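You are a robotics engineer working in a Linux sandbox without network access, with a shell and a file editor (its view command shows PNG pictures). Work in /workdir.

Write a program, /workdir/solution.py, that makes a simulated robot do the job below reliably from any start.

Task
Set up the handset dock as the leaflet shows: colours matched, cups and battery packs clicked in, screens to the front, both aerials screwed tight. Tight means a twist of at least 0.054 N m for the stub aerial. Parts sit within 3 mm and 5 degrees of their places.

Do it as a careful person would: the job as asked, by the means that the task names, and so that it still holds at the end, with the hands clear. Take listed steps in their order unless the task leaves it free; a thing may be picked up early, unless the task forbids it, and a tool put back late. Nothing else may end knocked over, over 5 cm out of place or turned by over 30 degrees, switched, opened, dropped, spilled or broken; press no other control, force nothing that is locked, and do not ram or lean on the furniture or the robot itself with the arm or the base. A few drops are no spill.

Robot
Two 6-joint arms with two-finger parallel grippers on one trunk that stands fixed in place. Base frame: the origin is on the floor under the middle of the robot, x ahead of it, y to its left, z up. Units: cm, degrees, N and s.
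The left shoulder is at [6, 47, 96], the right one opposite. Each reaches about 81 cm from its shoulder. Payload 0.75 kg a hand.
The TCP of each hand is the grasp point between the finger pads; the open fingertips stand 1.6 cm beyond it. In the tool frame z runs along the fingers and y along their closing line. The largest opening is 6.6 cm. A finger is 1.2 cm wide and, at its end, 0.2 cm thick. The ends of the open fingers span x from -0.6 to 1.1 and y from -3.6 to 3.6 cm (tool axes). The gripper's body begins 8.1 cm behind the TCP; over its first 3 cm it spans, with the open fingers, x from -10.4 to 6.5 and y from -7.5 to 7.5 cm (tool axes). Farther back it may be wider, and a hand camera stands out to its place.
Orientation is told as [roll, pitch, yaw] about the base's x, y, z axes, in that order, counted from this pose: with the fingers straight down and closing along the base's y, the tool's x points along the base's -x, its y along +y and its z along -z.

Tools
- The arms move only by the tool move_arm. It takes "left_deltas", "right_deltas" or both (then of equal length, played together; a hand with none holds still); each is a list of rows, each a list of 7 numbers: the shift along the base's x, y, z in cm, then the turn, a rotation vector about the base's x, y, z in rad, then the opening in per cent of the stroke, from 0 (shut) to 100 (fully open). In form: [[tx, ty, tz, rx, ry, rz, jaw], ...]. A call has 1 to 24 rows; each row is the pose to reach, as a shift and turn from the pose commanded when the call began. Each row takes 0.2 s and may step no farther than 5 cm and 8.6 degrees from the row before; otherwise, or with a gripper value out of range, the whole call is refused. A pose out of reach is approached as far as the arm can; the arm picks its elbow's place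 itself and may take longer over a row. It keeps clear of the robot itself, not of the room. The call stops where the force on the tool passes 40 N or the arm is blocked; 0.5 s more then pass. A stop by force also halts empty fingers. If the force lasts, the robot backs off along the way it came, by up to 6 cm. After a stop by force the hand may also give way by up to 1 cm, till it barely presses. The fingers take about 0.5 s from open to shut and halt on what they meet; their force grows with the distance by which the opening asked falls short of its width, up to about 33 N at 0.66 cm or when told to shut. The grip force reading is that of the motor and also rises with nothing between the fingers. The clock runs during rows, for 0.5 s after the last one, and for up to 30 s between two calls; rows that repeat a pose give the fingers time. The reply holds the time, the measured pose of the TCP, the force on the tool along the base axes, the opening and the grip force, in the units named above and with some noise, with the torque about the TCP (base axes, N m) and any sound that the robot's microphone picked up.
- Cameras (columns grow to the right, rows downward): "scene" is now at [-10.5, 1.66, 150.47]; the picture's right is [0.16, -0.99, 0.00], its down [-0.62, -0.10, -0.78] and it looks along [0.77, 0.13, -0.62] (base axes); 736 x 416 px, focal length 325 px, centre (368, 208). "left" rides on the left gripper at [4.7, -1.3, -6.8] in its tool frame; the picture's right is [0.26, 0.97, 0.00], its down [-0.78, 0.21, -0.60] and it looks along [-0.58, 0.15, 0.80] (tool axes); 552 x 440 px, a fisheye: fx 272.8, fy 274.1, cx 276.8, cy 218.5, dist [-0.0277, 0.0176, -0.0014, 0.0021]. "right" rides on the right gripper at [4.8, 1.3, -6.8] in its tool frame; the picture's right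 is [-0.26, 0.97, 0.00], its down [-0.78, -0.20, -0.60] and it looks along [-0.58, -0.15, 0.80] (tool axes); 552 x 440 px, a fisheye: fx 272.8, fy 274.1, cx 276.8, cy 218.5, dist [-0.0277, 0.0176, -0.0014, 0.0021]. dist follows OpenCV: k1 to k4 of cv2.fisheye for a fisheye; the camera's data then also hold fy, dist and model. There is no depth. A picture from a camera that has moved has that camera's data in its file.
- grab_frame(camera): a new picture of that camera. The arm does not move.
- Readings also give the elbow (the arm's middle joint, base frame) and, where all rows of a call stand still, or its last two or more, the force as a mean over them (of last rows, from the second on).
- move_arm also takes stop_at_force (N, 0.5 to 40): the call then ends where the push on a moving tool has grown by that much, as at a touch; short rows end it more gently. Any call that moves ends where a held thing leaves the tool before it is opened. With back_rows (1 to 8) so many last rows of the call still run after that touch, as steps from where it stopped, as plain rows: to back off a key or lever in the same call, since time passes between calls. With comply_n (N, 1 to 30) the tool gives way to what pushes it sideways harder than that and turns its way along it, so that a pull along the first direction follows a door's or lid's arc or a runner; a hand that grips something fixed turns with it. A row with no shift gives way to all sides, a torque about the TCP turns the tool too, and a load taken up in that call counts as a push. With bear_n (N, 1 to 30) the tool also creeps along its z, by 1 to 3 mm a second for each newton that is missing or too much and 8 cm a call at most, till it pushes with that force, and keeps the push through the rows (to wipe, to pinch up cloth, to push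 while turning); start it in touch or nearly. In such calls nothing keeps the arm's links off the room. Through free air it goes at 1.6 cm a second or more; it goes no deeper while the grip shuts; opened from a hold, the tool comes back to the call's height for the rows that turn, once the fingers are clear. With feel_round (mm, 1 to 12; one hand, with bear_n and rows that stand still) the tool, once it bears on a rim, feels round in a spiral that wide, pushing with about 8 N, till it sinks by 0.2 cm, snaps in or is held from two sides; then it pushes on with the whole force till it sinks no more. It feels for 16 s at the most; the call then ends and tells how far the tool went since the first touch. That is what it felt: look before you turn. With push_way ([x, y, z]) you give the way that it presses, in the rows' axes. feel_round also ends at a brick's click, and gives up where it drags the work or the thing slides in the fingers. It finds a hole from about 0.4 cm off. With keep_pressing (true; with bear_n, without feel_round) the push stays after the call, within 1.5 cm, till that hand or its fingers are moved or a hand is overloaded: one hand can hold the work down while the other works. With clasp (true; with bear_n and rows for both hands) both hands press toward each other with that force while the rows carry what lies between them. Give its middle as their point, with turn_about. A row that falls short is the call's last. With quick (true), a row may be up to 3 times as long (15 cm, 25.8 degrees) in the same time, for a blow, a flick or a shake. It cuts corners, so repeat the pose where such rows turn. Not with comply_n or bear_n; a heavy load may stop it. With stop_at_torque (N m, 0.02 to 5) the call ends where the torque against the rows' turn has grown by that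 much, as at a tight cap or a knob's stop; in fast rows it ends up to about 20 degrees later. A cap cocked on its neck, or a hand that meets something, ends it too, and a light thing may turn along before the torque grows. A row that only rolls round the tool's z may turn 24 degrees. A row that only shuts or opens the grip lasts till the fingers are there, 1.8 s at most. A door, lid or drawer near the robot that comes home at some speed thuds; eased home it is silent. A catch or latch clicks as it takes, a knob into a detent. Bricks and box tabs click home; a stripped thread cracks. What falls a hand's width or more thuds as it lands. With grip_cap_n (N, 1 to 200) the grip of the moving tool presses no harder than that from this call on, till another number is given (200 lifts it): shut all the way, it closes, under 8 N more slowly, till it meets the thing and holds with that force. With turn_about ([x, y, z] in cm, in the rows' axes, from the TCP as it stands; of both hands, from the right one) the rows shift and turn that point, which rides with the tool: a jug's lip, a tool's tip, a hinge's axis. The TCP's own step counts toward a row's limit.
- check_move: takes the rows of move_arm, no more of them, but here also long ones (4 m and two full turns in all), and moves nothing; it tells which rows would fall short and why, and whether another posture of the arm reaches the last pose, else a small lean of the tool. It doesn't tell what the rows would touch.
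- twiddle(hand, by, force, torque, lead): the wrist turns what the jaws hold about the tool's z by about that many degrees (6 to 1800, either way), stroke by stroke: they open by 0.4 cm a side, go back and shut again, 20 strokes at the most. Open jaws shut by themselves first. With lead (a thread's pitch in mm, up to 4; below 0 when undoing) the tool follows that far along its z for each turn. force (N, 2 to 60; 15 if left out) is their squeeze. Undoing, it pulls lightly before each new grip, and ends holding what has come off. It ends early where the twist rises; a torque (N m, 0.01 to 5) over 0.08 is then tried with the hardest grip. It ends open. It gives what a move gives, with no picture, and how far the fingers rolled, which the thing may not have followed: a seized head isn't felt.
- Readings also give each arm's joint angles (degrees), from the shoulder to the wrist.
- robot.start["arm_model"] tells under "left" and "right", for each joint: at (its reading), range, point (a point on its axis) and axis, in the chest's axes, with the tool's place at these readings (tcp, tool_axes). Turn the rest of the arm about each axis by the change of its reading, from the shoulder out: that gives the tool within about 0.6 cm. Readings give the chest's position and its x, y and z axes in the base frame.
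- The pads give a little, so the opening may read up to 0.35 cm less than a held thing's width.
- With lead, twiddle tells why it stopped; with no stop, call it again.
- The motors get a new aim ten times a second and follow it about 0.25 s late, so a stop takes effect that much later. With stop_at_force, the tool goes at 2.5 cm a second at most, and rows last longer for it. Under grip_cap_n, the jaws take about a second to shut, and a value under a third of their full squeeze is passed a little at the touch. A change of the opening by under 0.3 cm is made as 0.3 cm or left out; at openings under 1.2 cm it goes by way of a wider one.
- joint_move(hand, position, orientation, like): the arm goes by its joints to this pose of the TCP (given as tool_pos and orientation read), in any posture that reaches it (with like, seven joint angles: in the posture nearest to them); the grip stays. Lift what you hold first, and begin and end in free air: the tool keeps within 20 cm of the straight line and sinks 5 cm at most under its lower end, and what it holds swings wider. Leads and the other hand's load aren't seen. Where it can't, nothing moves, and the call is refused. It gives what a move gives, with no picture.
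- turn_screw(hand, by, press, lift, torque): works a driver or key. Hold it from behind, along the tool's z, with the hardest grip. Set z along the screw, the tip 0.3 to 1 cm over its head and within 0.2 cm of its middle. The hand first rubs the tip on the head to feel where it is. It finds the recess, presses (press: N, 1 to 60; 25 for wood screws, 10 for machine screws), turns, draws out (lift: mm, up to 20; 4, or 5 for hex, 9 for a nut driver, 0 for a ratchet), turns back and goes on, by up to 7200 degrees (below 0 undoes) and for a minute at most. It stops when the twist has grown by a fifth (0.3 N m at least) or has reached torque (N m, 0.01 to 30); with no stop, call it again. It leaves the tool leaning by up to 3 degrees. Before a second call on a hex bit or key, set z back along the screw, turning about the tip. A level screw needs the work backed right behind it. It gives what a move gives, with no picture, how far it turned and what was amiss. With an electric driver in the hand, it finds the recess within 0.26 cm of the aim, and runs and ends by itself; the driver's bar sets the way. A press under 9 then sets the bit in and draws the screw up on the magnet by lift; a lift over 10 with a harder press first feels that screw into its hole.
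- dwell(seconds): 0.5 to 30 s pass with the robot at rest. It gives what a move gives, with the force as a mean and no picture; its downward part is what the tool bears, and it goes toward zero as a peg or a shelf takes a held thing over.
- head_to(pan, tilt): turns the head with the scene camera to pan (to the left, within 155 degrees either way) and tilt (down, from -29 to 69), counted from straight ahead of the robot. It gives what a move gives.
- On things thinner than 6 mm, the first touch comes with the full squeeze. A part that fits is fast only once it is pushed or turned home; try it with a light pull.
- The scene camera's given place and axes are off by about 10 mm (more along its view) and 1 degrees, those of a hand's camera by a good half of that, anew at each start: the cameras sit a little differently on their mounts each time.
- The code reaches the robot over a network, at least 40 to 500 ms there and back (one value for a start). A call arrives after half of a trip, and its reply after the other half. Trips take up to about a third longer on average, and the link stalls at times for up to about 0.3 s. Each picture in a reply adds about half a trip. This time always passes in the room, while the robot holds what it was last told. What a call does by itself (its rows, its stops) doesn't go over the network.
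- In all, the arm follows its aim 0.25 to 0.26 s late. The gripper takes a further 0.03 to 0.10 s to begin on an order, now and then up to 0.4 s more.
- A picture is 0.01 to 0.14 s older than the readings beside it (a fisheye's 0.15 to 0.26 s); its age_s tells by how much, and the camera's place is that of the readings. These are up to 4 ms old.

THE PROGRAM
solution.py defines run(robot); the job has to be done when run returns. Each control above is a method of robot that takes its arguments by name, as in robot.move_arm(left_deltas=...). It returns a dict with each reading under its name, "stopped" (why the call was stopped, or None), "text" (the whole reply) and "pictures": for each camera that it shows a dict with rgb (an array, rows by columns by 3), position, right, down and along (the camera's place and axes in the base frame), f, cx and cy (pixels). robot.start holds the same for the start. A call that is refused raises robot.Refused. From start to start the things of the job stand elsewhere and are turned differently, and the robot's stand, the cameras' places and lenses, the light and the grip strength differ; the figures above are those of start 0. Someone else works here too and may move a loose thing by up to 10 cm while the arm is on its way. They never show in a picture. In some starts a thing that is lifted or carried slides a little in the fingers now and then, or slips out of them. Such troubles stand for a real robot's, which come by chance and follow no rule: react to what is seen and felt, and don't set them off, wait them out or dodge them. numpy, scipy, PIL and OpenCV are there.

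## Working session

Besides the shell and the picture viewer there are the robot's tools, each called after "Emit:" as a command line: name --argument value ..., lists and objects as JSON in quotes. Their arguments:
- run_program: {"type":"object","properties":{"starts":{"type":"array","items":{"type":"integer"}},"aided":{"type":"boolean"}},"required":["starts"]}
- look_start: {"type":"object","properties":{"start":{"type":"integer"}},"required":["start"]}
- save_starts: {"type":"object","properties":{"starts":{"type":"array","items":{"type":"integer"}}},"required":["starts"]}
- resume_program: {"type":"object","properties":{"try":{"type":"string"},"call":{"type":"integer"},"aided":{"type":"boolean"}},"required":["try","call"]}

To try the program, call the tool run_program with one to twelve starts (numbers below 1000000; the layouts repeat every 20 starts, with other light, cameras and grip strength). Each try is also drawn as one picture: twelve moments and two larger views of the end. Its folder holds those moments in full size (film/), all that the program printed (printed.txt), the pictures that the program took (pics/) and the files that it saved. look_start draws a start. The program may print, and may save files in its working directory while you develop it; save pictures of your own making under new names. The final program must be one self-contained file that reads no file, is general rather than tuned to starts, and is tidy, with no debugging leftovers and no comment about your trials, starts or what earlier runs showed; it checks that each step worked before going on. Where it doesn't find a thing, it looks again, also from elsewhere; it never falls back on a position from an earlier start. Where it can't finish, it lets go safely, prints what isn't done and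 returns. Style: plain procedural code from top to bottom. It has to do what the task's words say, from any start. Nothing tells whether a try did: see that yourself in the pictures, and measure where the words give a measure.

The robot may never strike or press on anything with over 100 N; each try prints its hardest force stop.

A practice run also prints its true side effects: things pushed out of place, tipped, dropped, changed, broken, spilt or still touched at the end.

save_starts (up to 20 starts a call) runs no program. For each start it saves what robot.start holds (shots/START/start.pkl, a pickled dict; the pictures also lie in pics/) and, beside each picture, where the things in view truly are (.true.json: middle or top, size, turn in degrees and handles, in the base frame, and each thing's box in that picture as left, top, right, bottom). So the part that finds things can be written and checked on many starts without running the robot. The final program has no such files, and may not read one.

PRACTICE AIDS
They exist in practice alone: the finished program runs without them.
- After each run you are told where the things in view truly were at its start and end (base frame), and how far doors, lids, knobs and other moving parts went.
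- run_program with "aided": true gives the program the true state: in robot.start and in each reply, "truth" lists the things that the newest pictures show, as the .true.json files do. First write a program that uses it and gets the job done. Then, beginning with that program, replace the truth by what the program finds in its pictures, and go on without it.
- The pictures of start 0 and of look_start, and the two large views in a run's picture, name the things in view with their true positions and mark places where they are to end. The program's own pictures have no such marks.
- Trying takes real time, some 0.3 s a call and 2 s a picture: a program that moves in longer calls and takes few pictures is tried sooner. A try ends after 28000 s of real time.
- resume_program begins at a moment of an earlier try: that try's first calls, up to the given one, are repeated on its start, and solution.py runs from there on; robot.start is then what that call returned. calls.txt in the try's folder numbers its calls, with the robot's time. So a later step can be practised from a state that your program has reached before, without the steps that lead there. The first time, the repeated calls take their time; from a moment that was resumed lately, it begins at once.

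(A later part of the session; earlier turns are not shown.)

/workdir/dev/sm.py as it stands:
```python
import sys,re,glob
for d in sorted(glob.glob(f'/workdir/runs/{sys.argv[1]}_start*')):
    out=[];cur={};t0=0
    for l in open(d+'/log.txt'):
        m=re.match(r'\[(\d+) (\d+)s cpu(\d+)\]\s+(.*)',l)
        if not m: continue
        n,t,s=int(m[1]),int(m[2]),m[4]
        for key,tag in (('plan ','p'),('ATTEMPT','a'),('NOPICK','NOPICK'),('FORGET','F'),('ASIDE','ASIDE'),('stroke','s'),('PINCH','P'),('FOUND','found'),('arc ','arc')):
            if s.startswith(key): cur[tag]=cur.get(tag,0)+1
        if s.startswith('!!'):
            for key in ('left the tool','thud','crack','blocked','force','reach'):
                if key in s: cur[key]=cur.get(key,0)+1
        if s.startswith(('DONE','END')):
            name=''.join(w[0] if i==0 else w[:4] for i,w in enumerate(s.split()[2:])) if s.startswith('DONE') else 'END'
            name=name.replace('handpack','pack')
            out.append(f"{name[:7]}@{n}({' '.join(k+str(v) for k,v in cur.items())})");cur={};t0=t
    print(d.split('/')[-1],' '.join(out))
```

```bash
cd /workdir; cat src/e_bb_seat.py src/e_c_job.py
```

```text
# ---------------------------------------------------------------- seating parts

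HOPS = [np.zeros(3)] * 3 + [apply(turn(Z, 140 * k), (0.2 + 0.02 * k) * X) for k in range(9)]     # where to aim, try by try


def socket_error(thing, goal, socket, point=(0, 0, 0)):
    """How far the thing is from its goal, in the socket's axes: the shift at a point of the socket, and the turn."""
    return between(np.eye(4), inv(socket) @ where(thing) @ inv(goal) @ socket, point)


def corners_to_try(hand, socket):
    """The socket's corners, first the one that is nearest to the arm's shoulder."""
    return np.sign(apply(inv(socket), ARM[hand]["base"][:3, 3])[:2]) * np.array([(1, 1), (-1, -1), (1, -1), (-1, 1)])


def slip_in(hand, thing, seat, half, depth, corner, host, firmly, overshoot):
    """Brings a box-shaped plug into its socket: one corner dips in, slides into the socket's corner, and the rest follows.

    seat() gives the thing's goal and the socket: the middle of its floor, with z up. Tells whether the plug went in.
    """
    outward = np.r_[corner, 0]
    tip = outward * np.r_[half, 0]

    def aim(lean, inset, height):
        goal, socket = seat()
        step = np.r_[height * Z - inset * outward, np.cross(Z, outward / np.r_[half, 1]) * 0.15 * lean]
        return socket @ moved(np.eye(4), step, tip) @ inv(socket) @ goal @ inv(thing["at"])

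    def push(lean, inset, height, down, aside):
        socket = seat()[1]
        nudge(hand, aim(lean, inset, height), socket[:3, :3] @ (aside * outward - down * Z), apply(socket, tip), rest=1)
        dev_seat(f"push {lean} {inset} {height:.2f} {down} {aside}", hand, thing, seat, tip)  # DEV

    descend(hand, aim(1, 0.35, depth + 0.7), 0.2)
    if not inspect(hand, thing, host):
        return False
    point = apply(inv(aim(1, 0.35, depth)) @ seat()[1], tip + depth * Z)
    settle(hand, aim(1, 0.35, depth + 0.3), 0.15, 6, point)
    dev_seat("hover", hand, thing, seat, tip)  # DEV
    for height, down in ((depth - 0.05, 0), (depth - 0.3, 0), (depth - 0.35, 2.5)):
        push(1, 0.35, height, down, 0)
    for aside in firmly * np.array([0.3, 0.6, 1]):
        push(1, 0, depth - 0.45, 3, aside)
        if (socket_error(thing, *seat(), tip)[:2] * corner).max() > overshoot:
            return False
    for lean in (0.5, 0):
        push(lean, 0, depth - 0.5, 3.5, 0.75 * firmly)
    push(0, 0, depth - 0.68, 4, 0)
    return socket_error(thing, *seat())[2] < depth - 0.2


def press_home(hand, thing, seat):
    """Presses the held thing straight down, harder and harder, till it clicks."""
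    clicks, righting = LINK["clicks"], np.zeros(6)
    for force in range(7, 32, 4):
        goal, socket = seat()
        target = goal @ inv(thing["at"])
        went = nudge(hand, moved(target, righting, socket[:3, 3]), -force * Z, socket[:3, 3], rest=2)
        dev_seat(f"press {force}", hand, thing, seat)  # DEV
        if LINK["clicks"] > clicks or not went:
            break
        righting[3:] += 0.7 * between(tool(hand), target)[3:]
    return LINK["clicks"] > clicks


def over_seat(thing, seat, height, aside):
    """The tool pose that holds the thing so high over its seat and so far aside."""
    goal, socket = seat()
    return socket @ shift(*(height * Z + aside)) @ inv(socket) @ goal @ inv(thing["at"])


def sinks_to(hand, thing, seat, height, aside, forces):
    """Lowers the held thing with these pushes (N) in turn. Tells whether it came down to this height over its seat."""
    for force in forces:
        nudge(hand, over_seat(thing, seat, height, aside), -force * Z, where(thing)[:3, 3])
        dev_seat(f"lower {height:.2f} {force}", hand, thing, seat)  # DEV
        if socket_error(thing, *seat())[2] < height + 0.3:
            return True
    return False


def pass_rim(hand, thing, seat, rim):
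    """Lowers the held thing past a rim that is so high over its seat on the dock. Tells whether it got by.

    Where it comes down on the rim, the next try makes up for how far off it came, and later ones feel about.
    """
    allowance = np.zeros(3)
    for hop in HOPS:
        dev_note("ATTEMPT", thing["name"], hand, hop, allowance)  # DEV
        descend(hand, over_seat(thing, seat, rim + 0.6, hop + allowance), 0.2)
        if not inspect(hand, thing, THINGS["dock"]):
            return False
        settle(hand, over_seat(thing, seat, rim + 0.35, hop + allowance), 0.1, 6, thing["at"][:3, 3], 0.3)
        dev_seat("hover", hand, thing, seat)  # DEV
        if sinks_to(hand, thing, seat, rim - 0.48, hop + allowance, (0, 1.5, 2 if thing["is_rod"] else 4)):
            return True
        error = socket_error(thing, *seat())[:3]
        allowance = np.clip(allowance - (error - hop) * [0.7, 0.7, 0], -0.35, 0.35)
        rise(hand, max(rim + 0.8 - error[2], 0.3))
    return False


def lower_into(hand, thing, seat, depth, inside=np.zeros(3)):
    """Lowers the held thing into a socket that is so deep, keeping so far aside once in. Tells whether it went down to the floor."""
    for _ in range(3):
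        if not pass_rim(hand, thing, seat, depth):
            break
        if all(sinks_to(hand, thing, seat, height, inside, (0, 3, 7)) for height in np.linspace(depth - 0.5, 0, 2 + int(depth / 1.2))[1:]):
            return sinks_to(hand, thing, seat, 0, np.zeros(3), [4]) or holds(hand, thing)
        if thing["is_rod"] and socket_error(thing, *seat())[2] < depth - 1:
            return True
        rise(hand, depth + 0.8 - socket_error(thing, *seat())[2])
    return False


def set_on_stud(hand, aerial, seat):
    """Lowers the held aerial on to its stud. Tells whether it has dropped into the thread."""
    for _ in range(3):
        if not pass_rim(hand, aerial, seat, STUD_HEIGHT - NUT_HEIGHT):
            break
        sinks_to(hand, aerial, seat, 0.3, socket_error(aerial, *seat())[:3] * [1, 1, 0], [1.5])
        if not inspect(hand, aerial, THINGS["dock"]):
            break
        error = socket_error(aerial, *seat())
        dev_seat("ON", hand, aerial, seat)  # DEV
        if 0.2 < error[2] < 0.62 and norm(error[:2]) < 0.35:
            return True
        rise(hand, 1)
    return False


def screw_down(hand, aerial, seat, held_at):
    """Turns the aerial that stands on its stud between the fingers, stroke by stroke, and lets go.

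    Tells whether it is down on the stud's nut and tight: its twist has stopped three strokes running,
    or the hard grip has slid round it for turns on end, which takes more twist than is asked for.
    """
    home, height = seat()[1][:3, 3], socket_error(aerial, *seat())[2]
    start, width = (value[0] for value in free_arcs(hand, aerial, seat()[0], dict(pose=held_at[None])))
    start = (start + 180) % 360 - 180
    dev_note("arc", start, width)  # DEV

    def angle():
        return np.degrees(between(seat()[0] @ held_at, tool(hand))[5])

    def arc(last, drift=np.zeros(3)):
        shares = np.linspace(0, 1, 2 + int(abs(last - angle()) / 7))
        turns = turn(Z, angle() + shares * (last - angle()))
        return frame(place=np.outer(shares, drift)) @ lifted(seat()[0], THREAD_LENGTH) @ turns @ held_at

    stops, misses, turned, is_tight = 0, 0, 0, False
    while not is_tight and misses < 2 and turned < 2500:
        grip(hand, 0, grip_cap_n=28)
        before, drift = angle(), np.clip(home - seat()[1][:3, 3], -0.6, 0.6) * [1, 1, 0]
        sweep(hand, arc(start - width, drift), -1.5 * Z, stop_at_torque=0.06 + 0.01 * min(stops, 2))
        stops = stops + 1 if "torque" in (LINK["reading"]["stopped"] or "") else 0
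        turned += max(before - angle(), 30)
        misses = misses + 1 if opening(hand) < 0.5 else 0
        dev_note("stroke", before, angle(), turned, stops, LINK["reading"][hand + "_moment"], opening(hand), drift, LINK["reading"][hand + "_finger_force"])  # DEV
        grip(hand, STROKE_JAW)
        picture = dict(look(hand), pinned=True)
        misses += 2 * (not is_in_place(picture, THINGS["dock"]))
        set_pose(aerial, lifted(seat()[0], max(height - turned / 3600, 0)))
        track(picture, aerial, leeway([0.1, 0.1, 0.3], [2, 2, 0.1]))
        is_tight = socket_error(aerial, *seat())[2] < 0.25 and not misses and (stops >= 3 or turned > 2300)
        dev_seat("free", hand, aerial, seat)  # DEV
        if not is_tight and misses < 2:
            sweep(hand, arc(start), rest=1)
            settle(hand, arc(start)[-1], 0.2, 2)
    rise(hand, hover_height(aerial, where(aerial), tool(hand)))
    return is_tight


# ---------------------------------------------------------------- the steps

def cup_seat(colour):
    return where(THINGS["dock"]) @ shift(0, BAYS[colour], DOCK_TOP - POCKET_DEPTH)


def handset_seat(colour):
    return cup_seat(colour) @ shift(0, 0, CUP_FLOOR)


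def pack_seat(handset, proud=PACK_PROUD):
    """Where the pack lies in the handset; before it is clicked in, it stands proud."""
    return where(handset) @ shift(BAY_FLOOR + proud, 0, BAY_MIDDLE)


def stylus_seat(colour):
    return where(THINGS["dock"]) @ shift(-3.6, BAYS[colour] - 5, DOCK_TOP - HOLE_DEPTH)


def aerial_seat(side):
    return where(THINGS["dock"]) @ shift(*STUDS[side], DOCK_TOP + NUT_HEIGHT)


def fit_cup(colour):
    """Clicks the cup into its pocket."""
    cup, dock = THINGS[colour + " cup"], THINGS["dock"]

    def seat():
        return cup_seat(colour), cup_seat(colour)
    held = fetch(cup, lambda: cup_seat(colour), dock)
    if held is None:
        return False
    hand, grasp, _ = held
    clicks = LINK["clicks"]
    for corner in corners_to_try(hand, seat()[1]):
        dev_note("ATTEMPT", cup["name"], hand, corner)  # DEV
        if slip_in(hand, cup, seat, np.array([1.9, 3.1]), POCKET_DEPTH, corner, dock, 2.6, 0.6) and LINK["clicks"] == clicks:
            press_home(hand, cup, seat)
        if LINK["clicks"] > clicks:
            let_go(hand, cup, grasp["jaw"], "dock")
            set_pose(cup, cup_seat(colour))
            return True
        rise(hand, 3)
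    give_up(hand, cup, grasp)
    return False


def lies_open(handset):
    return where(handset)[2, 0] > 0.9


def set_on_board(handset, up):
    """Sets the handset down at a free spot of the board with this axis up."""
    poses = free_stations(handset)[0]
    poses = poses[poses[:, 2, :3] @ up > 0.9]
    if not len(poses):
        return False
    middles = apply(poses, handset["middle"])
    goal = poses[(np.abs(np.abs(middles[:, 1]) - 27) + 0.3 * norm(middles - centre(handset))
                  + 3 * norm(poses[:, :3, 1] - where(handset)[:3, 1])).argmin()]
    held = fetch(handset, lambda: goal)
    if held is not None:
        put_down(held[0], handset, goal, held[1]["jaw"])
    return held is not None and is_placed(handset)


def lay_pack(handset):
    """Lays a pack loosely into the handset's bay, which no hand can reach well enough once the handset stands."""
    pack = min((pack for pack in of_kind("pack") if pack["on"] is None),
               key=lambda pack: 10 * len(pack["failed"]) + (norm(centre(pack) - centre(handset)) if is_placed(pack) else 200))
    if not is_placed(pack) and not find(pack):
        return False
    if not (lies_open(handset) and plan(pack, pack_seat(handset))) and not set_on_board(handset, X):
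        return False

    def seat():
        return pack_seat(handset, 0), pack_seat(handset, 0) @ turn(Y, 90)
    held = fetch(pack, lambda: pack_seat(handset) if lies_open(handset) else None, handset)
    if held is None:
        return False
    hand, grasp, _ = held
    for corner in corners_to_try(hand, seat()[1]):
        dev_note("ATTEMPT", pack["name"], hand, corner)  # DEV
        if slip_in(hand, pack, seat, np.array([3.02, 1.8]), 1.3 - BAY_FLOOR, corner, handset, 1.0, 1.2):
            let_go(hand, pack, grasp["jaw"], handset["name"])
            return has_stayed(hand, pack, lambda: pack_seat(handset), leeway(0.2, 3), [0.6, 0.35, 0.35])
        rise(hand, 3)
        if not is_placed(handset):
            break
    give_up(hand, pack, grasp)
    return False


def fit_handset(colour):
    """Stands the handset, with a pack lying in it, in its cup."""
    handset, dock = THINGS[colour + " handset"], THINGS["dock"]
    if not is_placed(handset) and not find(handset):
        return False
    if not riders(handset) and not lay_pack(handset):
        return False

    def seat():
        return handset_seat(colour), handset_seat(colour)
    held = fetch(handset, lambda: handset_seat(colour) if riders(handset) else None, dock)
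    if held is None:
        return False
    hand, grasp, _ = held
    if not lower_into(hand, handset, seat, CUP_HEIGHT - CUP_FLOOR, 0.15 * X):
        give_up(hand, handset, grasp)
        return False
    let_go(hand, handset, grasp["jaw"], "dock")
    return has_stayed(hand, handset, lambda: handset_seat(colour), leeway([0.2, 0.15, 0.2], [1, 2, 2]), [1.2, 0.8, 0.6])


def pinch(handset):
    """Pinches the standing handset from front and back. Tells whether its pack has clicked in."""
    if not riders(handset) or (is_refuted(THINGS["dock"]) and not relocate_dock()):
        return False
    move = plan_pinch(handset) if is_placed(handset) or find(handset) else None
    if move is None or not riders(handset) or where(handset)[2, 2] < 0.9:
        return False
    hand, entry, pose, height = move
    pack, clicks, thickness, level = riders(handset)[0], LINK["clicks"], WIDEST, (where(handset) @ entry)[2, 3] + height
    if come_down(hand, THINGS[handset["on"] or handset["name"]], lambda: where(handset) @ entry, height, WIDEST):
        for depth in (0, 0.4):
            settle(hand, lifted(where(handset) @ pose, -depth), 0.2, 4, upright=1)
            grip(hand, 4.6)
            grip(hand, 0, grip_cap_n=10)
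            grip(hand, 0, grip_cap_n=200)
            thickness = opening(hand)
            dev_note("PINCH", thickness, between(where(handset) @ pose, tool(hand), PAD))  # DEV
            grip(hand, 4.6)
            if LINK["clicks"] > clicks or thickness < CLICKED_THICKNESS:
                break
        settle(hand, where(handset) @ entry, 0.5, 1)
        grip(hand, WIDEST)
    rise(hand, level - tool(hand)[2, 3])
    if thickness < CLICKED_THICKNESS - 0.5:
        forget(pack)
        attach(handset, None)
    elif LINK["clicks"] > clicks or thickness < CLICKED_THICKNESS:
        set_pose(pack, pack_seat(handset, 0))
    return is_clicked(pack)


def click_pack(colour):
    """Clicks the pack into the handset in its cup. If the arm can't do it there, the handset is taken out for it and put back."""
    handset = THINGS[colour + " handset"]
    if not any(is_clicked(pack) for pack in riders(handset)):
        if handset["on"] != "dock" and not persist(fit_handset, colour):
            return False
        if not (pinch(handset) or pinch(handset) or (riders(handset) and set_on_board(handset, Z) and pinch(handset))):
            return False
    return handset["on"] == "dock" or persist(fit_handset, colour)


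def fit_stylus(colour):
    """Stands the stylus in its hole."""
    stylus, dock = THINGS[colour + " stylus"], THINGS["dock"]
    held = fetch(stylus, lambda: stylus_seat(colour), dock)
    if held is None:
        return False
    hand, grasp, stop = held
    spin = turn(Z, np.degrees(between(stylus_seat(colour), stop)[5]))

    def seat():
        return stylus_seat(colour) @ spin, stylus_seat(colour)
    if not lower_into(hand, stylus, seat, HOLE_DEPTH):
        give_up(hand, stylus, grasp)
        return False
    let_go(hand, stylus, grasp["jaw"], "dock")
    return has_stayed(hand, stylus, lambda: seat()[0], leeway([0.3, 0.3, 0.4], [3, 3, 0.1]), [1.3, 1.3, 0.6])


def fit_aerial(side):
    """Sets an aerial on the stud and screws it tight."""
    dock = THINGS["dock"]
    is_taken = any(aerial["on"] == "dock" and norm(centre(aerial) - aerial_seat(side)[:3, 3]) < 8 for aerial in of_kind("aerial"))
    if is_taken or not relocate_dock():
        return False
    aerial = min((aerial for aerial in of_kind("aerial") if aerial["on"] is None),
                 key=lambda aerial: norm(centre(aerial) - aerial_seat(side)[:3, 3]) if is_placed(aerial) else 200)
    held = fetch(aerial, lambda: aerial_seat(side), dock)
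    if held is None:
        return False
    hand, grasp, stop = held
    spin = turn(Z, np.degrees(between(aerial_seat(side), stop)[5]))

    def seat():
        return aerial_seat(side) @ spin, aerial_seat(side)
    if not set_on_stud(hand, aerial, seat):
        give_up(hand, aerial, grasp)
        return False
    held_at = inv(aerial["at"])
    attach(aerial, "dock")
    for _ in range(3):
        if screw_down(hand, aerial, seat, held_at):
            set_pose(aerial, seat()[0])
            return True
        relocate_dock()
        if not has_stayed(hand, aerial, lambda: lifted(seat()[0], THREAD_LENGTH / 2), leeway([0.2, 0.2, 0.3], [2, 2, 0.1]), [1, 1, 0.7]):
            break
        height = hover_height(aerial, seat()[0], seat()[0] @ held_at)
        if not come_down(hand, dock, lambda: lifted(seat()[0], THREAD_LENGTH) @ held_at, height, grasp["jaw"]):
            break
    return False


# ---------------------------------------------------------------- the job

def wake(robot):
    LINK.update(robot=robot, reading=robot.start, clicks=0)
    add_kit()
    dev_wrap(robot)  # DEV
    for hand in HANDS:
        ARM[hand] = dict(base=SHOULDER[hand], offset=np.zeros(6), mount=MOUNT[hand], aim=sensed(hand), astray=True,
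                         bias=np.zeros(6), jaw=WIDEST)
        if hand not in robot.start["pictures"]: continue  # DEV
        ARM[hand]["given_mount"] = inv(tool(hand)) @ given_pose(robot.start["pictures"][hand])


def survey():
    """Finds the dock, calibrates the arms on it and looks for all parts. Tells whether work can begin."""
    for hand in HANDS:
        set_aim(hand, PARKED)
    dock = find_dock()
    if dock is None:
        return False
    for hand in HANDS:
        ARM[hand]["base"] = ARM[hand]["stand"] = inv(dock) @ SHOULDER[hand]
    pictures = []
    for hand, side in zip(HANDS, (1, -1)):
        if not calibrate(hand):
            return False
        for x, y in ((-10, 16), (2, 24), (2, 35), (-9, 32)):
            pictures += look_at(np.array([x, side * y, 2.0]), [hand], (27, 34), pictures[-1:], steep=3)
        park(hand)
    kinds = ("handset", "cup", "stylus", "pack", "aerial")
    margins = [(thing, search(thing, pictures)) for kind in kinds for thing in of_kind(kind)]
    dev_note("survey", *[f"\n   {thing['name']} {margin:.2f} {is_placed(thing) and centre(thing)}" for thing, margin in margins])  # DEV
    LINK["working"] = True  # DEV
    return all(margin >= 0.1 or find(thing) for thing, margin in margins)


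def persist(step, *arguments):
    """Tries a step till it is done, but not for ever."""
    return any(step(*arguments) for _ in range(5))


def run(robot):
    steps = [("finding the dock and its parts", survey)]
    for kind, step in (("cup", fit_cup), ("handset", fit_handset), ("handset's pack", click_pack), ("stylus", fit_stylus)):
        steps += [(f"the {colour} {kind}", step, colour) for colour in ("green", "blue", "yellow")]
    steps += [(f"the {side} aerial", fit_aerial, side) for side in STUDS]
    wake(robot)
    dev_resume(robot, steps)  # DEV
    while steps and persist(*steps[0][1:]):
        dev_step(steps)  # DEV
        steps.pop(0)
    for hand in HANDS:
        park(hand)
    dev_end(steps)  # DEV
    print("Not done: " + ", ".join(step[0] for step in steps) if steps else "The dock is set up.")
```

```bash
cd /workdir; cat src/dev.py dev/mk.sh dev/l.sh; ls runs/027_start77; python3 dev/sm.py 027 | cut -c220-500
```

```text
import pickle as _pk, time as _tm, os as _os
np.set_printoptions(suppress=True, linewidth=220, precision=2)
DEV = dict(n=0, calls=0, fits=0)


def dev_note(*a):
    a = [round(float(x), 2) if isinstance(x, (float, np.floating)) else x for x in a]
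    open('log.txt', 'a').write(f"[{DEV['calls']} {LINK['reading']['t']:.0f}s cpu{_tm.process_time():.0f}] " + ' '.join(map(str, a)) + '\n')


def dev_state():
    return dict(ARM={h: dict(a) for h, a in ARM.items()}, things={n: {k: t[k] for k in t if k not in ('low', 'high', 'outline', 'paint', 'tint', 'is_rod', 'planes', 'owner', 'middle', 'half')} for n, t in THINGS.items()},
                link={k: v for k, v in LINK.items() if k not in ('robot', 'reading', 'pattern')}, reading={k: v for k, v in LINK['reading'].items() if k not in ('pictures', 'text', 'truth', 'arm_model')}, calls=DEV['calls'])


def dev_picture(camera, picture):
    DEV['calls'] += 1
    picture['id'] = (DEV['calls'], camera)
    _pk.dump((DEV['calls'], dev_state()), open('states.pkl', 'ab'))


def dev_fit(pictures, movable, poses, steps):
    DEV['fits'] += 1
    _pk.dump(dict(n=DEV['fits'], pics=[(p.get('id'), p['pose']) for p in pictures], names=[t['name'] for t, _ in movable], prior=[w for _, w in movable], poses=poses, steps=steps, state=dev_state()), open('fits.pkl', 'ab'))
    dev_note('    fit', DEV['fits'], [p.get('id', (0,))[0] for p in pictures], *[f"| {t['name']} {t['support']:.2f} {t['shown']:.0f} {s[:3]} {np.degrees(s[3:]).round(1)}" for (t, _), s in zip(movable, steps)],
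             'cam', steps[len(movable), :3], np.degrees(steps[len(movable), 3:]).round(1))
    if len(pictures) == 1 and pictures[0].get('id', (0,))[0] == DEV['calls'] and LINK.get('working'):
        for t, _ in movable:
            dev_truth(t)


_STD = ('tool_pos', 'orientation', 'contact_force', 'mean force', 'moment', 'finger_gap', 'finger_force', 'joint angles', 'elbow', 'joints allow')


def dev_call(name, arguments, reply):
    DEV['calls'] += 1
    odd = [l for l in reply['text'].split('\n') if l and not any(s in l for s in _STD) and not l.startswith(('t:', 'chest', 'head pan', 'truth', 'stops so far'))]
    if odd or reply['stopped']:
        dev_note('  !!', name, reply['stopped'], odd)
    h = arguments.get('hand') or ('left' if 'left_deltas' in arguments else 'right')
    if 'aim' in ARM.get(h, {}):
        _pk.dump(dict(n=DEV['calls'], h=h, name=name, q=sensed(h), tool=tool(h), bias=ARM[h]['bias'], before=ARM[h]['aim'], rows=arguments.get(h + '_deltas'),
                      F=reply.get(h + '_mean force', reply[h + '_contact_force']), M=reply[h + '_moment'], gap=opening(h), t=reply['t']), open('calls.pkl', 'ab'))


def dev_part(tag, hand, thing, goal, point=(0, 0, 0)):
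    e = between(np.eye(4), inv(goal) @ where(thing), point)
    r = LINK['reading']
    dev_note('      ', tag, e[:3], np.degrees(e[3:]).round(1), 'F', np.round(r.get(hand + '_mean force', r[hand + '_contact_force'])), 'M', r[hand + '_moment'], 'gap', opening(hand))


def dev_step(steps):
    dev_note('DONE', steps[0][0])
    _pk.dump((DEV['calls'], len(steps) - 1, dev_state()), open('steps.pkl', 'ab'))


def dev_end(steps):
    dev_note('END', [s[0] for s in steps])
    for hand in HANDS if LINK.get('working') else ():
        pics = look_at(np.array([0, 0, 8.0]), [hand], (30, 38))
        for t in DEV.get('truth') or []:
            dev_note('   final', t['name'], t['centre'] - LINK['origin'], 'yaw', t.get('yaw', 0) + 90, 'tilt', t.get('tilt'))
        park(hand)


def dev_resume(robot, steps):
    """On a resumed try, takes up the state that was saved at the end of the step with the same clock reading."""
    if robot.start.get('t', 0) < 5:
        return
    import glob
    best = None
    for path in sorted(p for p in glob.glob('/workdir/runs/*/steps.pkl') if p.split('/')[3] >= '022'):
        f = open(path, 'rb')
        try:
            while True:
                n, left, s = _pk.load(f)
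                miss = sum(norm(np.subtract(s['reading'][h + '_tool_pos'], robot.start[h + '_tool_pos'])) for h in HANDS) + 0.05 * abs(s['reading']['t'] - robot.start['t'])
                if best is None or miss < best[0]:
                    best = miss, path, n, left, s
        except EOFError:
            pass
    miss, path, n, left, s = best
    ARM.update(s['ARM']); LINK.update(s['link'], robot=robot); DEV['calls'] = n
    dev_note('RESUMED', path, n, miss)
    for name, t in s['things'].items():
        THINGS[name].update(t)
    del steps[:len(steps) - left]


def dev_seat(tag, hand, thing, seat, point=(0, 0, 0)):
    e = socket_error(thing, *seat(), point)
    r = LINK['reading']
    dev_note('      ', tag, e[:3], np.degrees(e[3:]).round(1), 'F', np.round(r.get(hand + '_mean force', r[hand + '_contact_force'])), 'gap', opening(hand))


def dev_wrap(robot):
    plain = robot.grab_frame

    def grab_frame(camera):
        r = plain(camera=camera)
        DEV['truth'] = r.get('truth')
        return r
    robot.grab_frame = grab_frame
    for t in robot.start.get('truth') or []:
        if t['name'] == 'charging dock' and 'origin' not in LINK:
            LINK['origin'] = np.array([t['centre'][0], t['centre'][1], 75.6])


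def dev_truth(thing, tag=''):
    name = {'pack': 'battery pack', 'aerial': 'stub aerial', 'fixture': 'charging dock'}.get(thing['kind'], thing['name'])
    found = [t for t in DEV.get('truth') or [] if t['name'] == name]
    if found and 'origin' in LINK and is_placed(thing):
        t = min(found, key=lambda t: norm(t['centre'] - LINK['origin'] - centre(thing)))
        dev_note('      TRUTH', tag, thing['name'], t['centre'] - LINK['origin'], 'mine-true', centre(thing) - t['centre'] + LINK['origin'], 'yaw', t['yaw'] + 90, 'tilt', t.get('tilt'))
# usage: mk.sh [job file] ; "final" strips the DEV lines
cd /workdir/src
if [ "$1" = final ]; then cat a_base.py b_shapes.py c_vision.py d_motion.py e_*.py | grep -v '# DEV$' > ../solution.py
else cat a_base.py dev.py b_shapes.py c_vision.py d_motion.py e_*.py $1 > ../solution.py; fi
cd ..; python3 -c "import solution" && wc -l solution.py
# usage: l.sh RUN_startS [from-pattern] [max lines] [exclude-pattern] ; shows the log after the survey
awk -v p="${2:-plan}" '$0~p{on=1} on' /workdir/runs/$1*/log.txt | grep -Ev "guess|${4:-zzz}" | sed -e 's/ cpu[0-9]*//; s/  */ /g; s/\[ /[/g; s/ \]/]/g; s/ cam \[.*//; s/-0\. /0. /g; s/\. / /g; s/\.\]/]/g' | cut -c1-210 | head -${3:-150}
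calls.pkl
calls.txt
film.png
fits.pkl
log.txt
printed.txt
solution.py
states.pkl
steps.pkl
eri@890(p2 a2 arc1 s49) raeri@990(p1 a1 arc1 s15) END@993()
styl@626(p2 NOPICK1 a1) laeri@763(p2 a1 arc1 s17) raeri@902(p1 a4 arc1 s16) END@905()
styl@639(p1 a1) laeri@773(p2 a1 arc1 s17) raeri@915(p1 a5 arc1 s15) END@918()
und1 a1) ystyl@671(p1 a1) laeri@808(p2 a1 arc1 s18) raeri@991(p1 a5 arc1 s21) END@993()
styl@613(p2 NOPICK1 a1) laeri@744(p2 a1 arc1 s17) raeri@875(p1 a1 arc1 s21) END@877()
(p1 a1) laeri@1112(p2 a2 arc1 s58) raeri@1436(p1 a2 arc1 s51) END@1438()
eri@851(p2 a2 arc1 s37) raeri@956(p1 a1 arc1 s15) END@959()
l@717(p1 a1) laeri@1062(p2 a1 arc1 s58) raeri@1338(p1 a2 arc1 s47) END@1340()
styl@646(p2 NOPICK1 a1) laeri@784(p2 a1 arc1 s18) raeri@922(p1 a2 arc1 s19) END@924()
1 a2) laeri@837(p2 a1 arc1 s24) raeri@1006(p1 a1 arc1 s25) END@1008()

eri@732(p2 a1 arc1 s17) raeri@836(p1 a1 arc1 s15) END@839()
```

```bash
cd /workdir; sh dev/l.sh 027_start77 "DONE the blue handset" 140 "guess|^ *fit|move_arm" | cut -c1-230
```

```text
[395 630s] DONE the blue handset
[395 630s] plan pack 3 left total 0.66 pick 0.01 place 0.45 to [3.27 22.16 3.05] [1 0 -0] grasp [1.58 0 0.01] dir [-0.26 -0.02 -0.97] [-0.26 0 -0.97] [-29 57 48 -12 90 149]
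[395 630s] plan pack 3 left total 0.66 pick 0.01 place 0.45 to [3.27 22.16 3.05] [1 0 -0] grasp [1.58 0 0.01] dir [-0.26 -0.02 -0.97] [-0.26 0 -0.97] [-29 57 48 -12 90 149]
[398 641s] fit 144 [398] | pack 3 0.85 140 [-0.09 -0.06 -0.01] [0 0 -0.2]
[398 641s] TRUTH pack 3 [-12 9 0.9] mine-true [-0.12 -0.01 -0] yaw 4.0 tilt 0
[402 645s] fit 145 [402] | pack 3 0.85 140 [0.02 0 0] [0 0 0.1]
[402 645s] TRUTH pack 3 [-12 9 0.9] mine-true [-0.09 0 -0] yaw 4.0 tilt 0
[410 660s] fit 146 [410] | pack 3 0.92 97 [0.05 -0.03 0.16] [-0.3 -0.4 0.2]
[410 660s] TRUTH pack 3 [3.9 22.2 8] mine-true [-0.13 0 -0.07] yaw 1.0 tilt 1
[410 660s] fit 147 [410] | yellow handset 0.93 91 [-0.1 -0.1 0] [0 0 0.1]
[410 660s] TRUTH yellow handset [2.5 22 1.3] mine-true [-0.02 0.05 0.03] yaw 1.0 tilt 0
[410 660s] ATTEMPT pack 3 left [1 -1]
[414 664s] fit 148 [414] | pack 3 0.81 85 [-0.09 -0.02 -0.01] [-0.1 -0.1 -0]
[414 664s] TRUTH pack 3 [3.7 21.7 5] mine-true [-0.14 0.06 -0.1] yaw 1.0 tilt 6
[414 664s] fit 149 [414] | yellow handset 0.86 100 [0.04 0.02 -0] [0 0 -0.5]
[414 664s] TRUTH yellow handset [2.5 22 1.3] mine-true [0.02 0.07 0.03] yaw 1.0 tilt 0
[415 666s] hover [-0.31 0.36 1.26] [4.9 2.6 0.2] F [-11 6 0] gap 4.1
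[416 667s] push 1 0.35 0.89 0 0 [-0.39 0.39 0.97] [5 2.9 0.1] F [2 0 1] gap 4.1
[417 668s] push 1 0.35 0.64 0 0 [-0.4 0.35 0.68] [5 3.1 0.1] F [3 -2 2] gap 4.1
[418 669s] push 1 0.35 0.59 2.5 0 [-0.4 0.34 0.54] [5 3.1 0] F [-1 2 4] gap 4.1
[419 670s] push 1 0 0.49 3 0.3 [-0.09 0.06 0.51] [4.9 3.4 -0.2] F [11 -8 0] gap 4.1
[420 671s] push 1 0 0.49 3 0.6 [-0.07 0.04 0.56] [4.8 3 -0.4] F [-10 4 5] gap 4.1
[421 672s] push 1 0 0.49 3 1.0 [-0.05 0.03 0.49] [4.8 3 -0.3] F [8 -5 8] gap 4.1
[422 673s] push 0.5 0 0.44 3.5 0.75 [0 -0.05 0.63] [2.6 1.5 -0.3] F [-10 6 6] gap 4.1
[423 674s] push 0 0 0.44 3.5 0.75 [0.02 -0.07 0.75] [0.1 0.1 -0.4] F [-12 7 9] gap 4.1
[424 675s] push 0 0 0.26 4 0 [0.02 -0.05 0.74] [0.1 0.1 -0.3] F [-10 6 9] gap 4.1
[426 678s] ATTEMPT pack 3 left [-1 1]
[429 680s] fit 150 [429] | pack 3 0.84 109 [0.14 0 -0.02] [0.1 -2.7 -0.4]
[429 680s] TRUTH pack 3 [3.1 22.2 4.9] mine-true [-0.14 0.05 -0.11] yaw 0.0 tilt 5
[429 680s] fit 151 [429] | yellow handset 0.89 83 [0.24 0.02 -0] [0 0 -0.6]
[429 680s] TRUTH yellow handset [2.6 22.1 1.3] mine-true [0.16 0 0.02] yaw 0.0 tilt 0
[430 681s] hover [0.36 -0.42 1.28] [-4.9 -2.8 0.2] F [-14 7 1] gap 4.1
[431 682s] push 1 0.35 0.89 0 0 [0.26 -0.32 0.83] [-4.8 -2.8 0.1] F [-6 3 0] gap 4.1
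[432 684s] push 1 0.35 0.64 0 0 [0.31 -0.35 0.82] [-4.9 -3 0.1] F [2 -1 -4] gap 4.1
[433 684s] push 1 0.35 0.59 2.5 0 [0.35 -0.39 0.58] [-4.8 -2.9 0.2] F [14 -7 2] gap 4.1
[433 684s] push 1 0 0.49 3 0.3 [0.35 -0.39 0.58] [-4.8 -2.9 0.2] F [14 -7 2] gap 4.1
[433 684s] push 1 0 0.49 3 0.6 [0.35 -0.39 0.58] [-4.8 -2.9 0.2] F [14 -7 2] gap 4.1
[433 684s] push 1 0 0.49 3 1.0 [0.35 -0.39 0.58] [-4.8 -2.9 0.2] F [14 -7 2] gap 4.1
[434 686s] push 0.5 0 0.44 3.5 0.75 [0.05 0 0.41] [-2.5 -1.7 -0.2] F [13 -7 3] gap 4.1
[435 686s] push 0 0 0.44 3.5 0.75 [-0.06 0.09 0.51] [-0.1 -0.1 -0.1] F [12 -7 4] gap 4.1
[436 688s] push 0 0 0.26 4 0 [-0.02 0.05 0.46] [0.1 0 -0] F [10 -4 12] gap 4.1
[441 693s] fit 152 [441] | yellow handset 0.96 156 [0.2 -0.03 0.01] [0 0 -0.6]
[441 693s] TRUTH yellow handset [2.9 22 1.3] mine-true [0.06 0.07 0.03] yaw -1.0 tilt 0
[441 693s] fit 153 [441] | pack 3 0.96 128 [-0.21 -0.02 -0.12] [0.1 -0.5 0.6]
[441 693s] TRUTH pack 3 [3.6 22 3.1] mine-true [-0.15 0.04 -0.16] yaw 0.0 tilt 0
[441 693s] LEFT [-0.12 0.02 -0.2] [0.6 0.5 0.2] F [0 0 -4] M [-0.02, -0.1, -0.06] gap 6.6
[441 693s] plan yellow handset left total 3.18 pick 0.08 place 0.25 to [-12.5 -12 6.51] [0 0 1] grasp [-0.02 0 9] dir [0 0 -1] [0 -1 -0] [-54 60 73 -140 55 148]
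[444 703s] fit 154 [444] | yellow handset 0.98 124 [-0.2 0.01 0] [0 0.1 0.1]
[444 703s] TRUTH yellow handset [2.9 22 1.3] mine-true [-0.14 0.08 0.03] yaw -1.0 tilt 0
[448 707s] fit 155 [448] | yellow handset 0.97 106 [-0.03 0.03 -0] [0 0 0.1]
[448 707s] TRUTH yellow handset [2.9 22 1.3] mine-true [-0.17 0.11 0.03] yaw -1.0 tilt 0
[456 725s] fit 156 [456] | yellow handset 0.96 65 [0.07 -0.03 0.02] [-0.4 -0.2 -0]
[456 725s] TRUTH yellow handset [-12.5 -12.3 12.3] mine-true [-0.05 0.13 -0.1] yaw -90.0 tilt 91
[461 731s] down [-0.02 -0.03 0.16] [-0.1 -0.2 0.1] F [-6 8 2] M [0.06, 0.05, -0.03] gap 5.13
[462 732s] down [0.04 -0.04 0.03] [0 -0.3 -0] F [-5 7 3] M [0.18, 0.09, 0.07] gap 5.13
[463 733s] down [-0.07 -0.1 -0.08] [-0.2 0.2 0] F [-6 8 4] M [0.2, 0.01, 0.02] gap 5.13
[464 734s] down [-0.25 -0.14 -0.06] [-0.3 0.7 -0.2] F [-4 7 5] M [0.19, 0.06, 0.03] gap 5.13
[468 739s] plan yellow handset right total 0.44 pick 0.07 place 0.23 to [-0.14 -8.8 9.55] [0 0 1] grasp [0 0 8.98] dir [0 0 -1] [0 0 -1] [39 39 64 3 76 40]
[472 754s] fit 157 [472] | yellow handset 0.65 304 [0.06 -0.15 0.01] [0 -0.1 -0]
[472 754s] TRUTH yellow handset [-12.3 -12.3 6.5] mine-true [-0.04 -0.02 0.02] yaw 270.0 tilt 90
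[472 754s] fit 158 [472] | yellow handset 0.66 291 [-0.01 0.36 0.01] [0 0 2.1]
[472 754s] TRUTH yellow handset [-12.3 -12.3 6.5] mine-true [0.06 -0.01 0] yaw 270.0 tilt 90
[472 754s] fit 159 [472] | yellow handset 0.65 303 [-0.02 0.2 0.01] [0 0 -8.2]
[472 754s] TRUTH yellow handset [-12.3 -12.3 6.5] mine-true [0 -0.05 0.02] yaw 270.0 tilt 90
[472 754s] fit 160 [472] | yellow handset 0.65 302 [-0.01 0.18 0.01] [0 -0.1 -3.9]
[472 754s] TRUTH yellow handset [-12.3 -12.3 6.5] mine-true [-0.05 0.04 -0.13] yaw 270.0 tilt 90
[472 754s] fit 161 [472] | yellow handset 0.65 299 [0.09 0.47 0.01] [0 0 6.3]
[472 754s] TRUTH yellow handset [-12.3 -12.3 6.5] mine-true [0.01 -0.04 0.06] yaw 270.0 tilt 90
[476 758s] fit 162 [476] | yellow handset 0.60 447 [0 -0.04 -0] [0 0 -0.1]
[476 758s] TRUTH yellow handset [-12.3 -12.3 6.5] mine-true [-0.04 -0.06 0.02] yaw 270.0 tilt 90
[476 758s] fit 163 [476] | yellow handset 0.60 446 [0.04 0.01 0] [0 0.1 -8.7]
[476 758s] TRUTH yellow handset [-12.3 -12.3 6.5] mine-true [-0.01 -0.08 -0.02] yaw 270.0 tilt 90
[476 758s] fit 164 [476] | yellow handset 0.60 451 [0.03 -0.19 -0] [0 -0.1 -8.9]
[476 758s] TRUTH yellow handset [-12.3 -12.3 6.5] mine-true [-0.05 -0.07 0.06] yaw 270.0 tilt 90
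[476 758s] fit 165 [476] | yellow handset 0.60 444 [0.1 -0.12 0] [-0.1 0 -9.3]
[476 758s] TRUTH yellow handset [-12.3 -12.3 6.5] mine-true [-0.04 -0.04 -0.02] yaw 270.0 tilt 90
[476 758s] fit 166 [476] | yellow handset 0.60 446 [0.13 -0.18 0] [0 -0.1 -3.3]
[476 758s] TRUTH yellow handset [-12.3 -12.3 6.5] mine-true [-0.05 -0.05 -0.01] yaw 270.0 tilt 90
[482 770s] fit 167 [482] | yellow handset 0.41 339 [-0.34 0.07 0.35] [0.7 0.3 -0.5]
[482 770s] TRUTH yellow handset [-0.5 -8.8 12.8] mine-true [0.01 -0.05 3.99] yaw 180.0 tilt 90
[482 770s] fit 168 [482] | yellow handset 0.11 75 [0.05 0 0.02] [-0.1 1.5 -0.1]
[482 770s] TRUTH yellow handset [-0.5 -8.8 12.8] mine-true [0.81 -0.56 2.43] yaw 180.0 tilt 90
[482 770s] fit 169 [482] | yellow handset 0.23 100 [-0.08 -0.05 -0.01] [1.2 -2.4 1.5]
[482 770s] TRUTH yellow handset [-0.5 -8.8 12.8] mine-true [0.4 0.08 1.96] yaw 180.0 tilt 90
[482 770s] fit 170 [482] | yellow handset 0.29 69 [0.05 -0.01 0.01] [0.3 1.7 0.8]
[482 770s] TRUTH yellow handset [-0.5 -8.8 12.8] mine-true [0.93 -0.03 2.7] yaw 180.0 tilt 90
[482 770s] fit 171 [482] | yellow handset 0.19 77 [-0.1 0.01 -0.07] [0.5 -2.5 -1.1]
[482 770s] TRUTH yellow handset [-0.5 -8.8 12.8] mine-true [0.45 -0.6 2.68] yaw 180.0 tilt 90
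[482 770s] ASIDE yellow handset 5.15
[484 774s] fit 172 [484] | yellow handset 0.28 390 [-0.39 0.06 0.07] [0.8 0.6 0.1]
[484 774s] TRUTH yellow handset [-12.7 -12 9.3] mine-true [-0.02 -0.03 3.74] yaw 180.0 tilt 90
[484 774s] fit 173 [484] | yellow handset 0.36 84 [0.14 0 0.01] [-0.2 0.3 0.6]
[484 774s] TRUTH yellow handset [-12.7 -12 9.3] mine-true [0.47 -0.01 2.01] yaw 180.0 tilt 90
[484 774s] fit 174 [484] | yellow handset 0.10 101 [-0.06 0 0.07] [0 -1.2 -0.1]
[484 774s] TRUTH yellow handset [-12.7 -12 9.3] mine-true [0.78 -0.26 3.65] yaw 180.0 tilt 90
[484 774s] fit 175 [484] | yellow handset 0.14 50 [0.06 0 0.03] [0.1 2 -0.1]
[484 774s] TRUTH yellow handset [-12.7 -12 9.3] mine-true [0.73 -0.17 3.06] yaw 180.0 tilt 90
[484 774s] fit 176 [484] | yellow handset 0.70 126 [0.26 0.01 -0.36] [0.1 3.1 -1.1]
[484 774s] TRUTH yellow handset [-12.7 -12 9.3] mine-true [1.85 -0.04 1.07] yaw 180.0 tilt 90
[488 780s] down [0.19 0 0.42] [0.1 -0.1 -0.2] F [4 1 10] M [-0.51, 0.36, 0.1] gap 5.15
[489 780s] down [0.27 0.03 0.41] [0.1 -0.2 -0.2] F [3 0 10] M [-0.49, 0.35, 0.09] gap 5.15
[490 782s] down [0.46 0.12 0.32] [0.3 -0.6 -0.2] F [5 1 12] M [-0.64, 0.31, 0.11] gap 5.13
[491 783s] down [0.83 0.3 0.24] [0.8 -1.2 -0.5] F [8 3 17] M [-0.74, 0.26, 0.18] gap 5.15
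[497 792s] fit 177 [497] | dock 0.93 729 [0.17 -0.17 -0] [0 0 0.3]
[497 792s] TRUTH dock [0 0 2] mine-true [0.05 0.02 -0.02] yaw 0.0 tilt 0
[497 792s] DOCK [0.05 0.02 0 0 0 0]
[497 792s] plan yellow handset right total 0.43 pick 0.07 place 0.23 to [0.07 -8.97 9.55] [0 0 1] grasp [0 0 8.98] dir [0 0 -1] [0 0 -1] [39 38 65 3 76 -140]
[500 801s] fit 178 [500] | yellow handset 0.31 168 [0.94 0.26 0.01] [0 0 -4.9]
[500 801s] TRUTH yellow handset [-10.5 -11.9 3.6] mine-true [-0.37 0.37 2.92] yaw 177.0 tilt 158
[500 801s] fit 179 [500] | yellow handset 0.34 133 [-0.55 0.11 -0] [0 0 6.1]
[500 801s] TRUTH yellow handset [-10.5 -11.9 3.6] mine-true [3.82 0.03 3] yaw 177.0 tilt 158
[500 801s] fit 180 [500] | yellow handset 0.20 67 [0.06 0.02 -0] [0 0 -0.9]
[500 801s] TRUTH yellow handset [-10.5 -11.9 3.6] mine-true [4.65 0.14 3.02] yaw 177.0 tilt 158
[500 801s] fit 181 [500] | yellow handset 0.26 147 [-0.45 0.23 0] [0 0 -11.4]
[500 801s] TRUTH yellow handset [-10.5 -11.9 3.6] mine-true [2.32 0.11 2.9] yaw 177.0 tilt 158
[500 801s] fit 182 [500] | yellow handset 0.51 15 [0.05 -0.11 -0] [0 0 -0.5]
[500 801s] TRUTH yellow handset [-10.5 -11.9 3.6] mine-true [6.78 -0.3 2.97] yaw 177.0 tilt 158
[500 801s] NOPICK yellow handset 6.6
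[502 803s] plan yellow handset right total 0.35 pick 0.06 place 0.23 to [0.07 -8.97 9.55] [0 0 1] grasp [0.01 0 6.99] dir [0.69 -0.22 -0.69] [0.71 0 -0.71] [52 28 102 -62 38 101]
[505 813s] fit 183 [505] | yellow handset 0.06 310 [-0.12 -0.18 -0.26] [0.9 -4 2.9]
[505 813s] TRUTH yellow handset [-10.5 -11.9 3.6] mine-true [6.66 -0.47 2.71] yaw 177.0 tilt 158
[505 813s] fit 184 [505] | yellow handset 0.17 61 [-0.12 -0.05 -0.05] [-0.9 -1.7 -1.2]
[505 813s] TRUTH yellow handset [-10.5 -11.9 3.6] mine-true [7.25 -0.57 -0.44] yaw 177.0 tilt 158
[505 813s] fit 185 [505] | yellow handset 0.23 138 [0.04 0.04 -0.06] [-0.2 0.1 0.8]
[505 813s] TRUTH yellow handset [-10.5 -11.9 3.6] mine-true [3.97 2.21 -1.42] yaw 177.0 tilt 158
[505 813s] fit 186 [505] | yellow handset 0.10 70 [-0.07 -0.05 -0.09] [-0.7 0 2.1]
[505 813s] TRUTH yellow handset [-10.5 -11.9 3.6] mine-true [7.08 -2.27 0.92] yaw 177.0 tilt 158
[505 813s] fit 187 [505] | yellow handset 0.58 87 [-0.33 -0.31 0.03] [-5.7 -1.1 1.2]
[505 813s] TRUTH yellow handset [-10.5 -11.9 3.6] mine-true [4.76 -2.17 -1.89] yaw 177.0 tilt 158
[505 813s] FORGET yellow handset
[505 813s] NOPICK yellow handset 6.6
[507 816s] FORGET yellow handset
[512 828s] fit 188 [509, 512] | yellow handset 0.42 456 [-0.14 -0.41 -0] [0 0 -1.9]
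[512 828s] fit 189 [509, 512] | yellow handset 0.42 482 [-0.13 -0.43 -0] [0 0 -1.8]
[512 828s] fit 190 [509, 512] | yellow handset 0.20 592 [0.38 -0.38 -0] [0 0 -1.8]
[512 828s] fit 191 [509, 512] | yellow handset 0.18 609 [-0.11 -0.42 -0] [0 0 -1.8]
[515 839s] fit 192 [509, 515, 512] | yellow handset 0.39 588 [-0.2 -0.24 -0.52] [2.6 -6.4 -0.9]
[515 839s] fit 193 [509, 515, 512] | yellow handset 0.39 569 [0.1 -0.29 -0.45] [2.4 -4.4 -0.7]
[515 839s] fit 194 [509, 515, 512] | yellow handset 0.23 555 [-0.07 -0.05 -0.4] [4.2 -6.6 2.2]
[515 839s] fit 195 [509, 515, 512] | yellow handset 0.23 533 [0.17 -0.01 -0.33] [4.2 -4.6 2.2]
```

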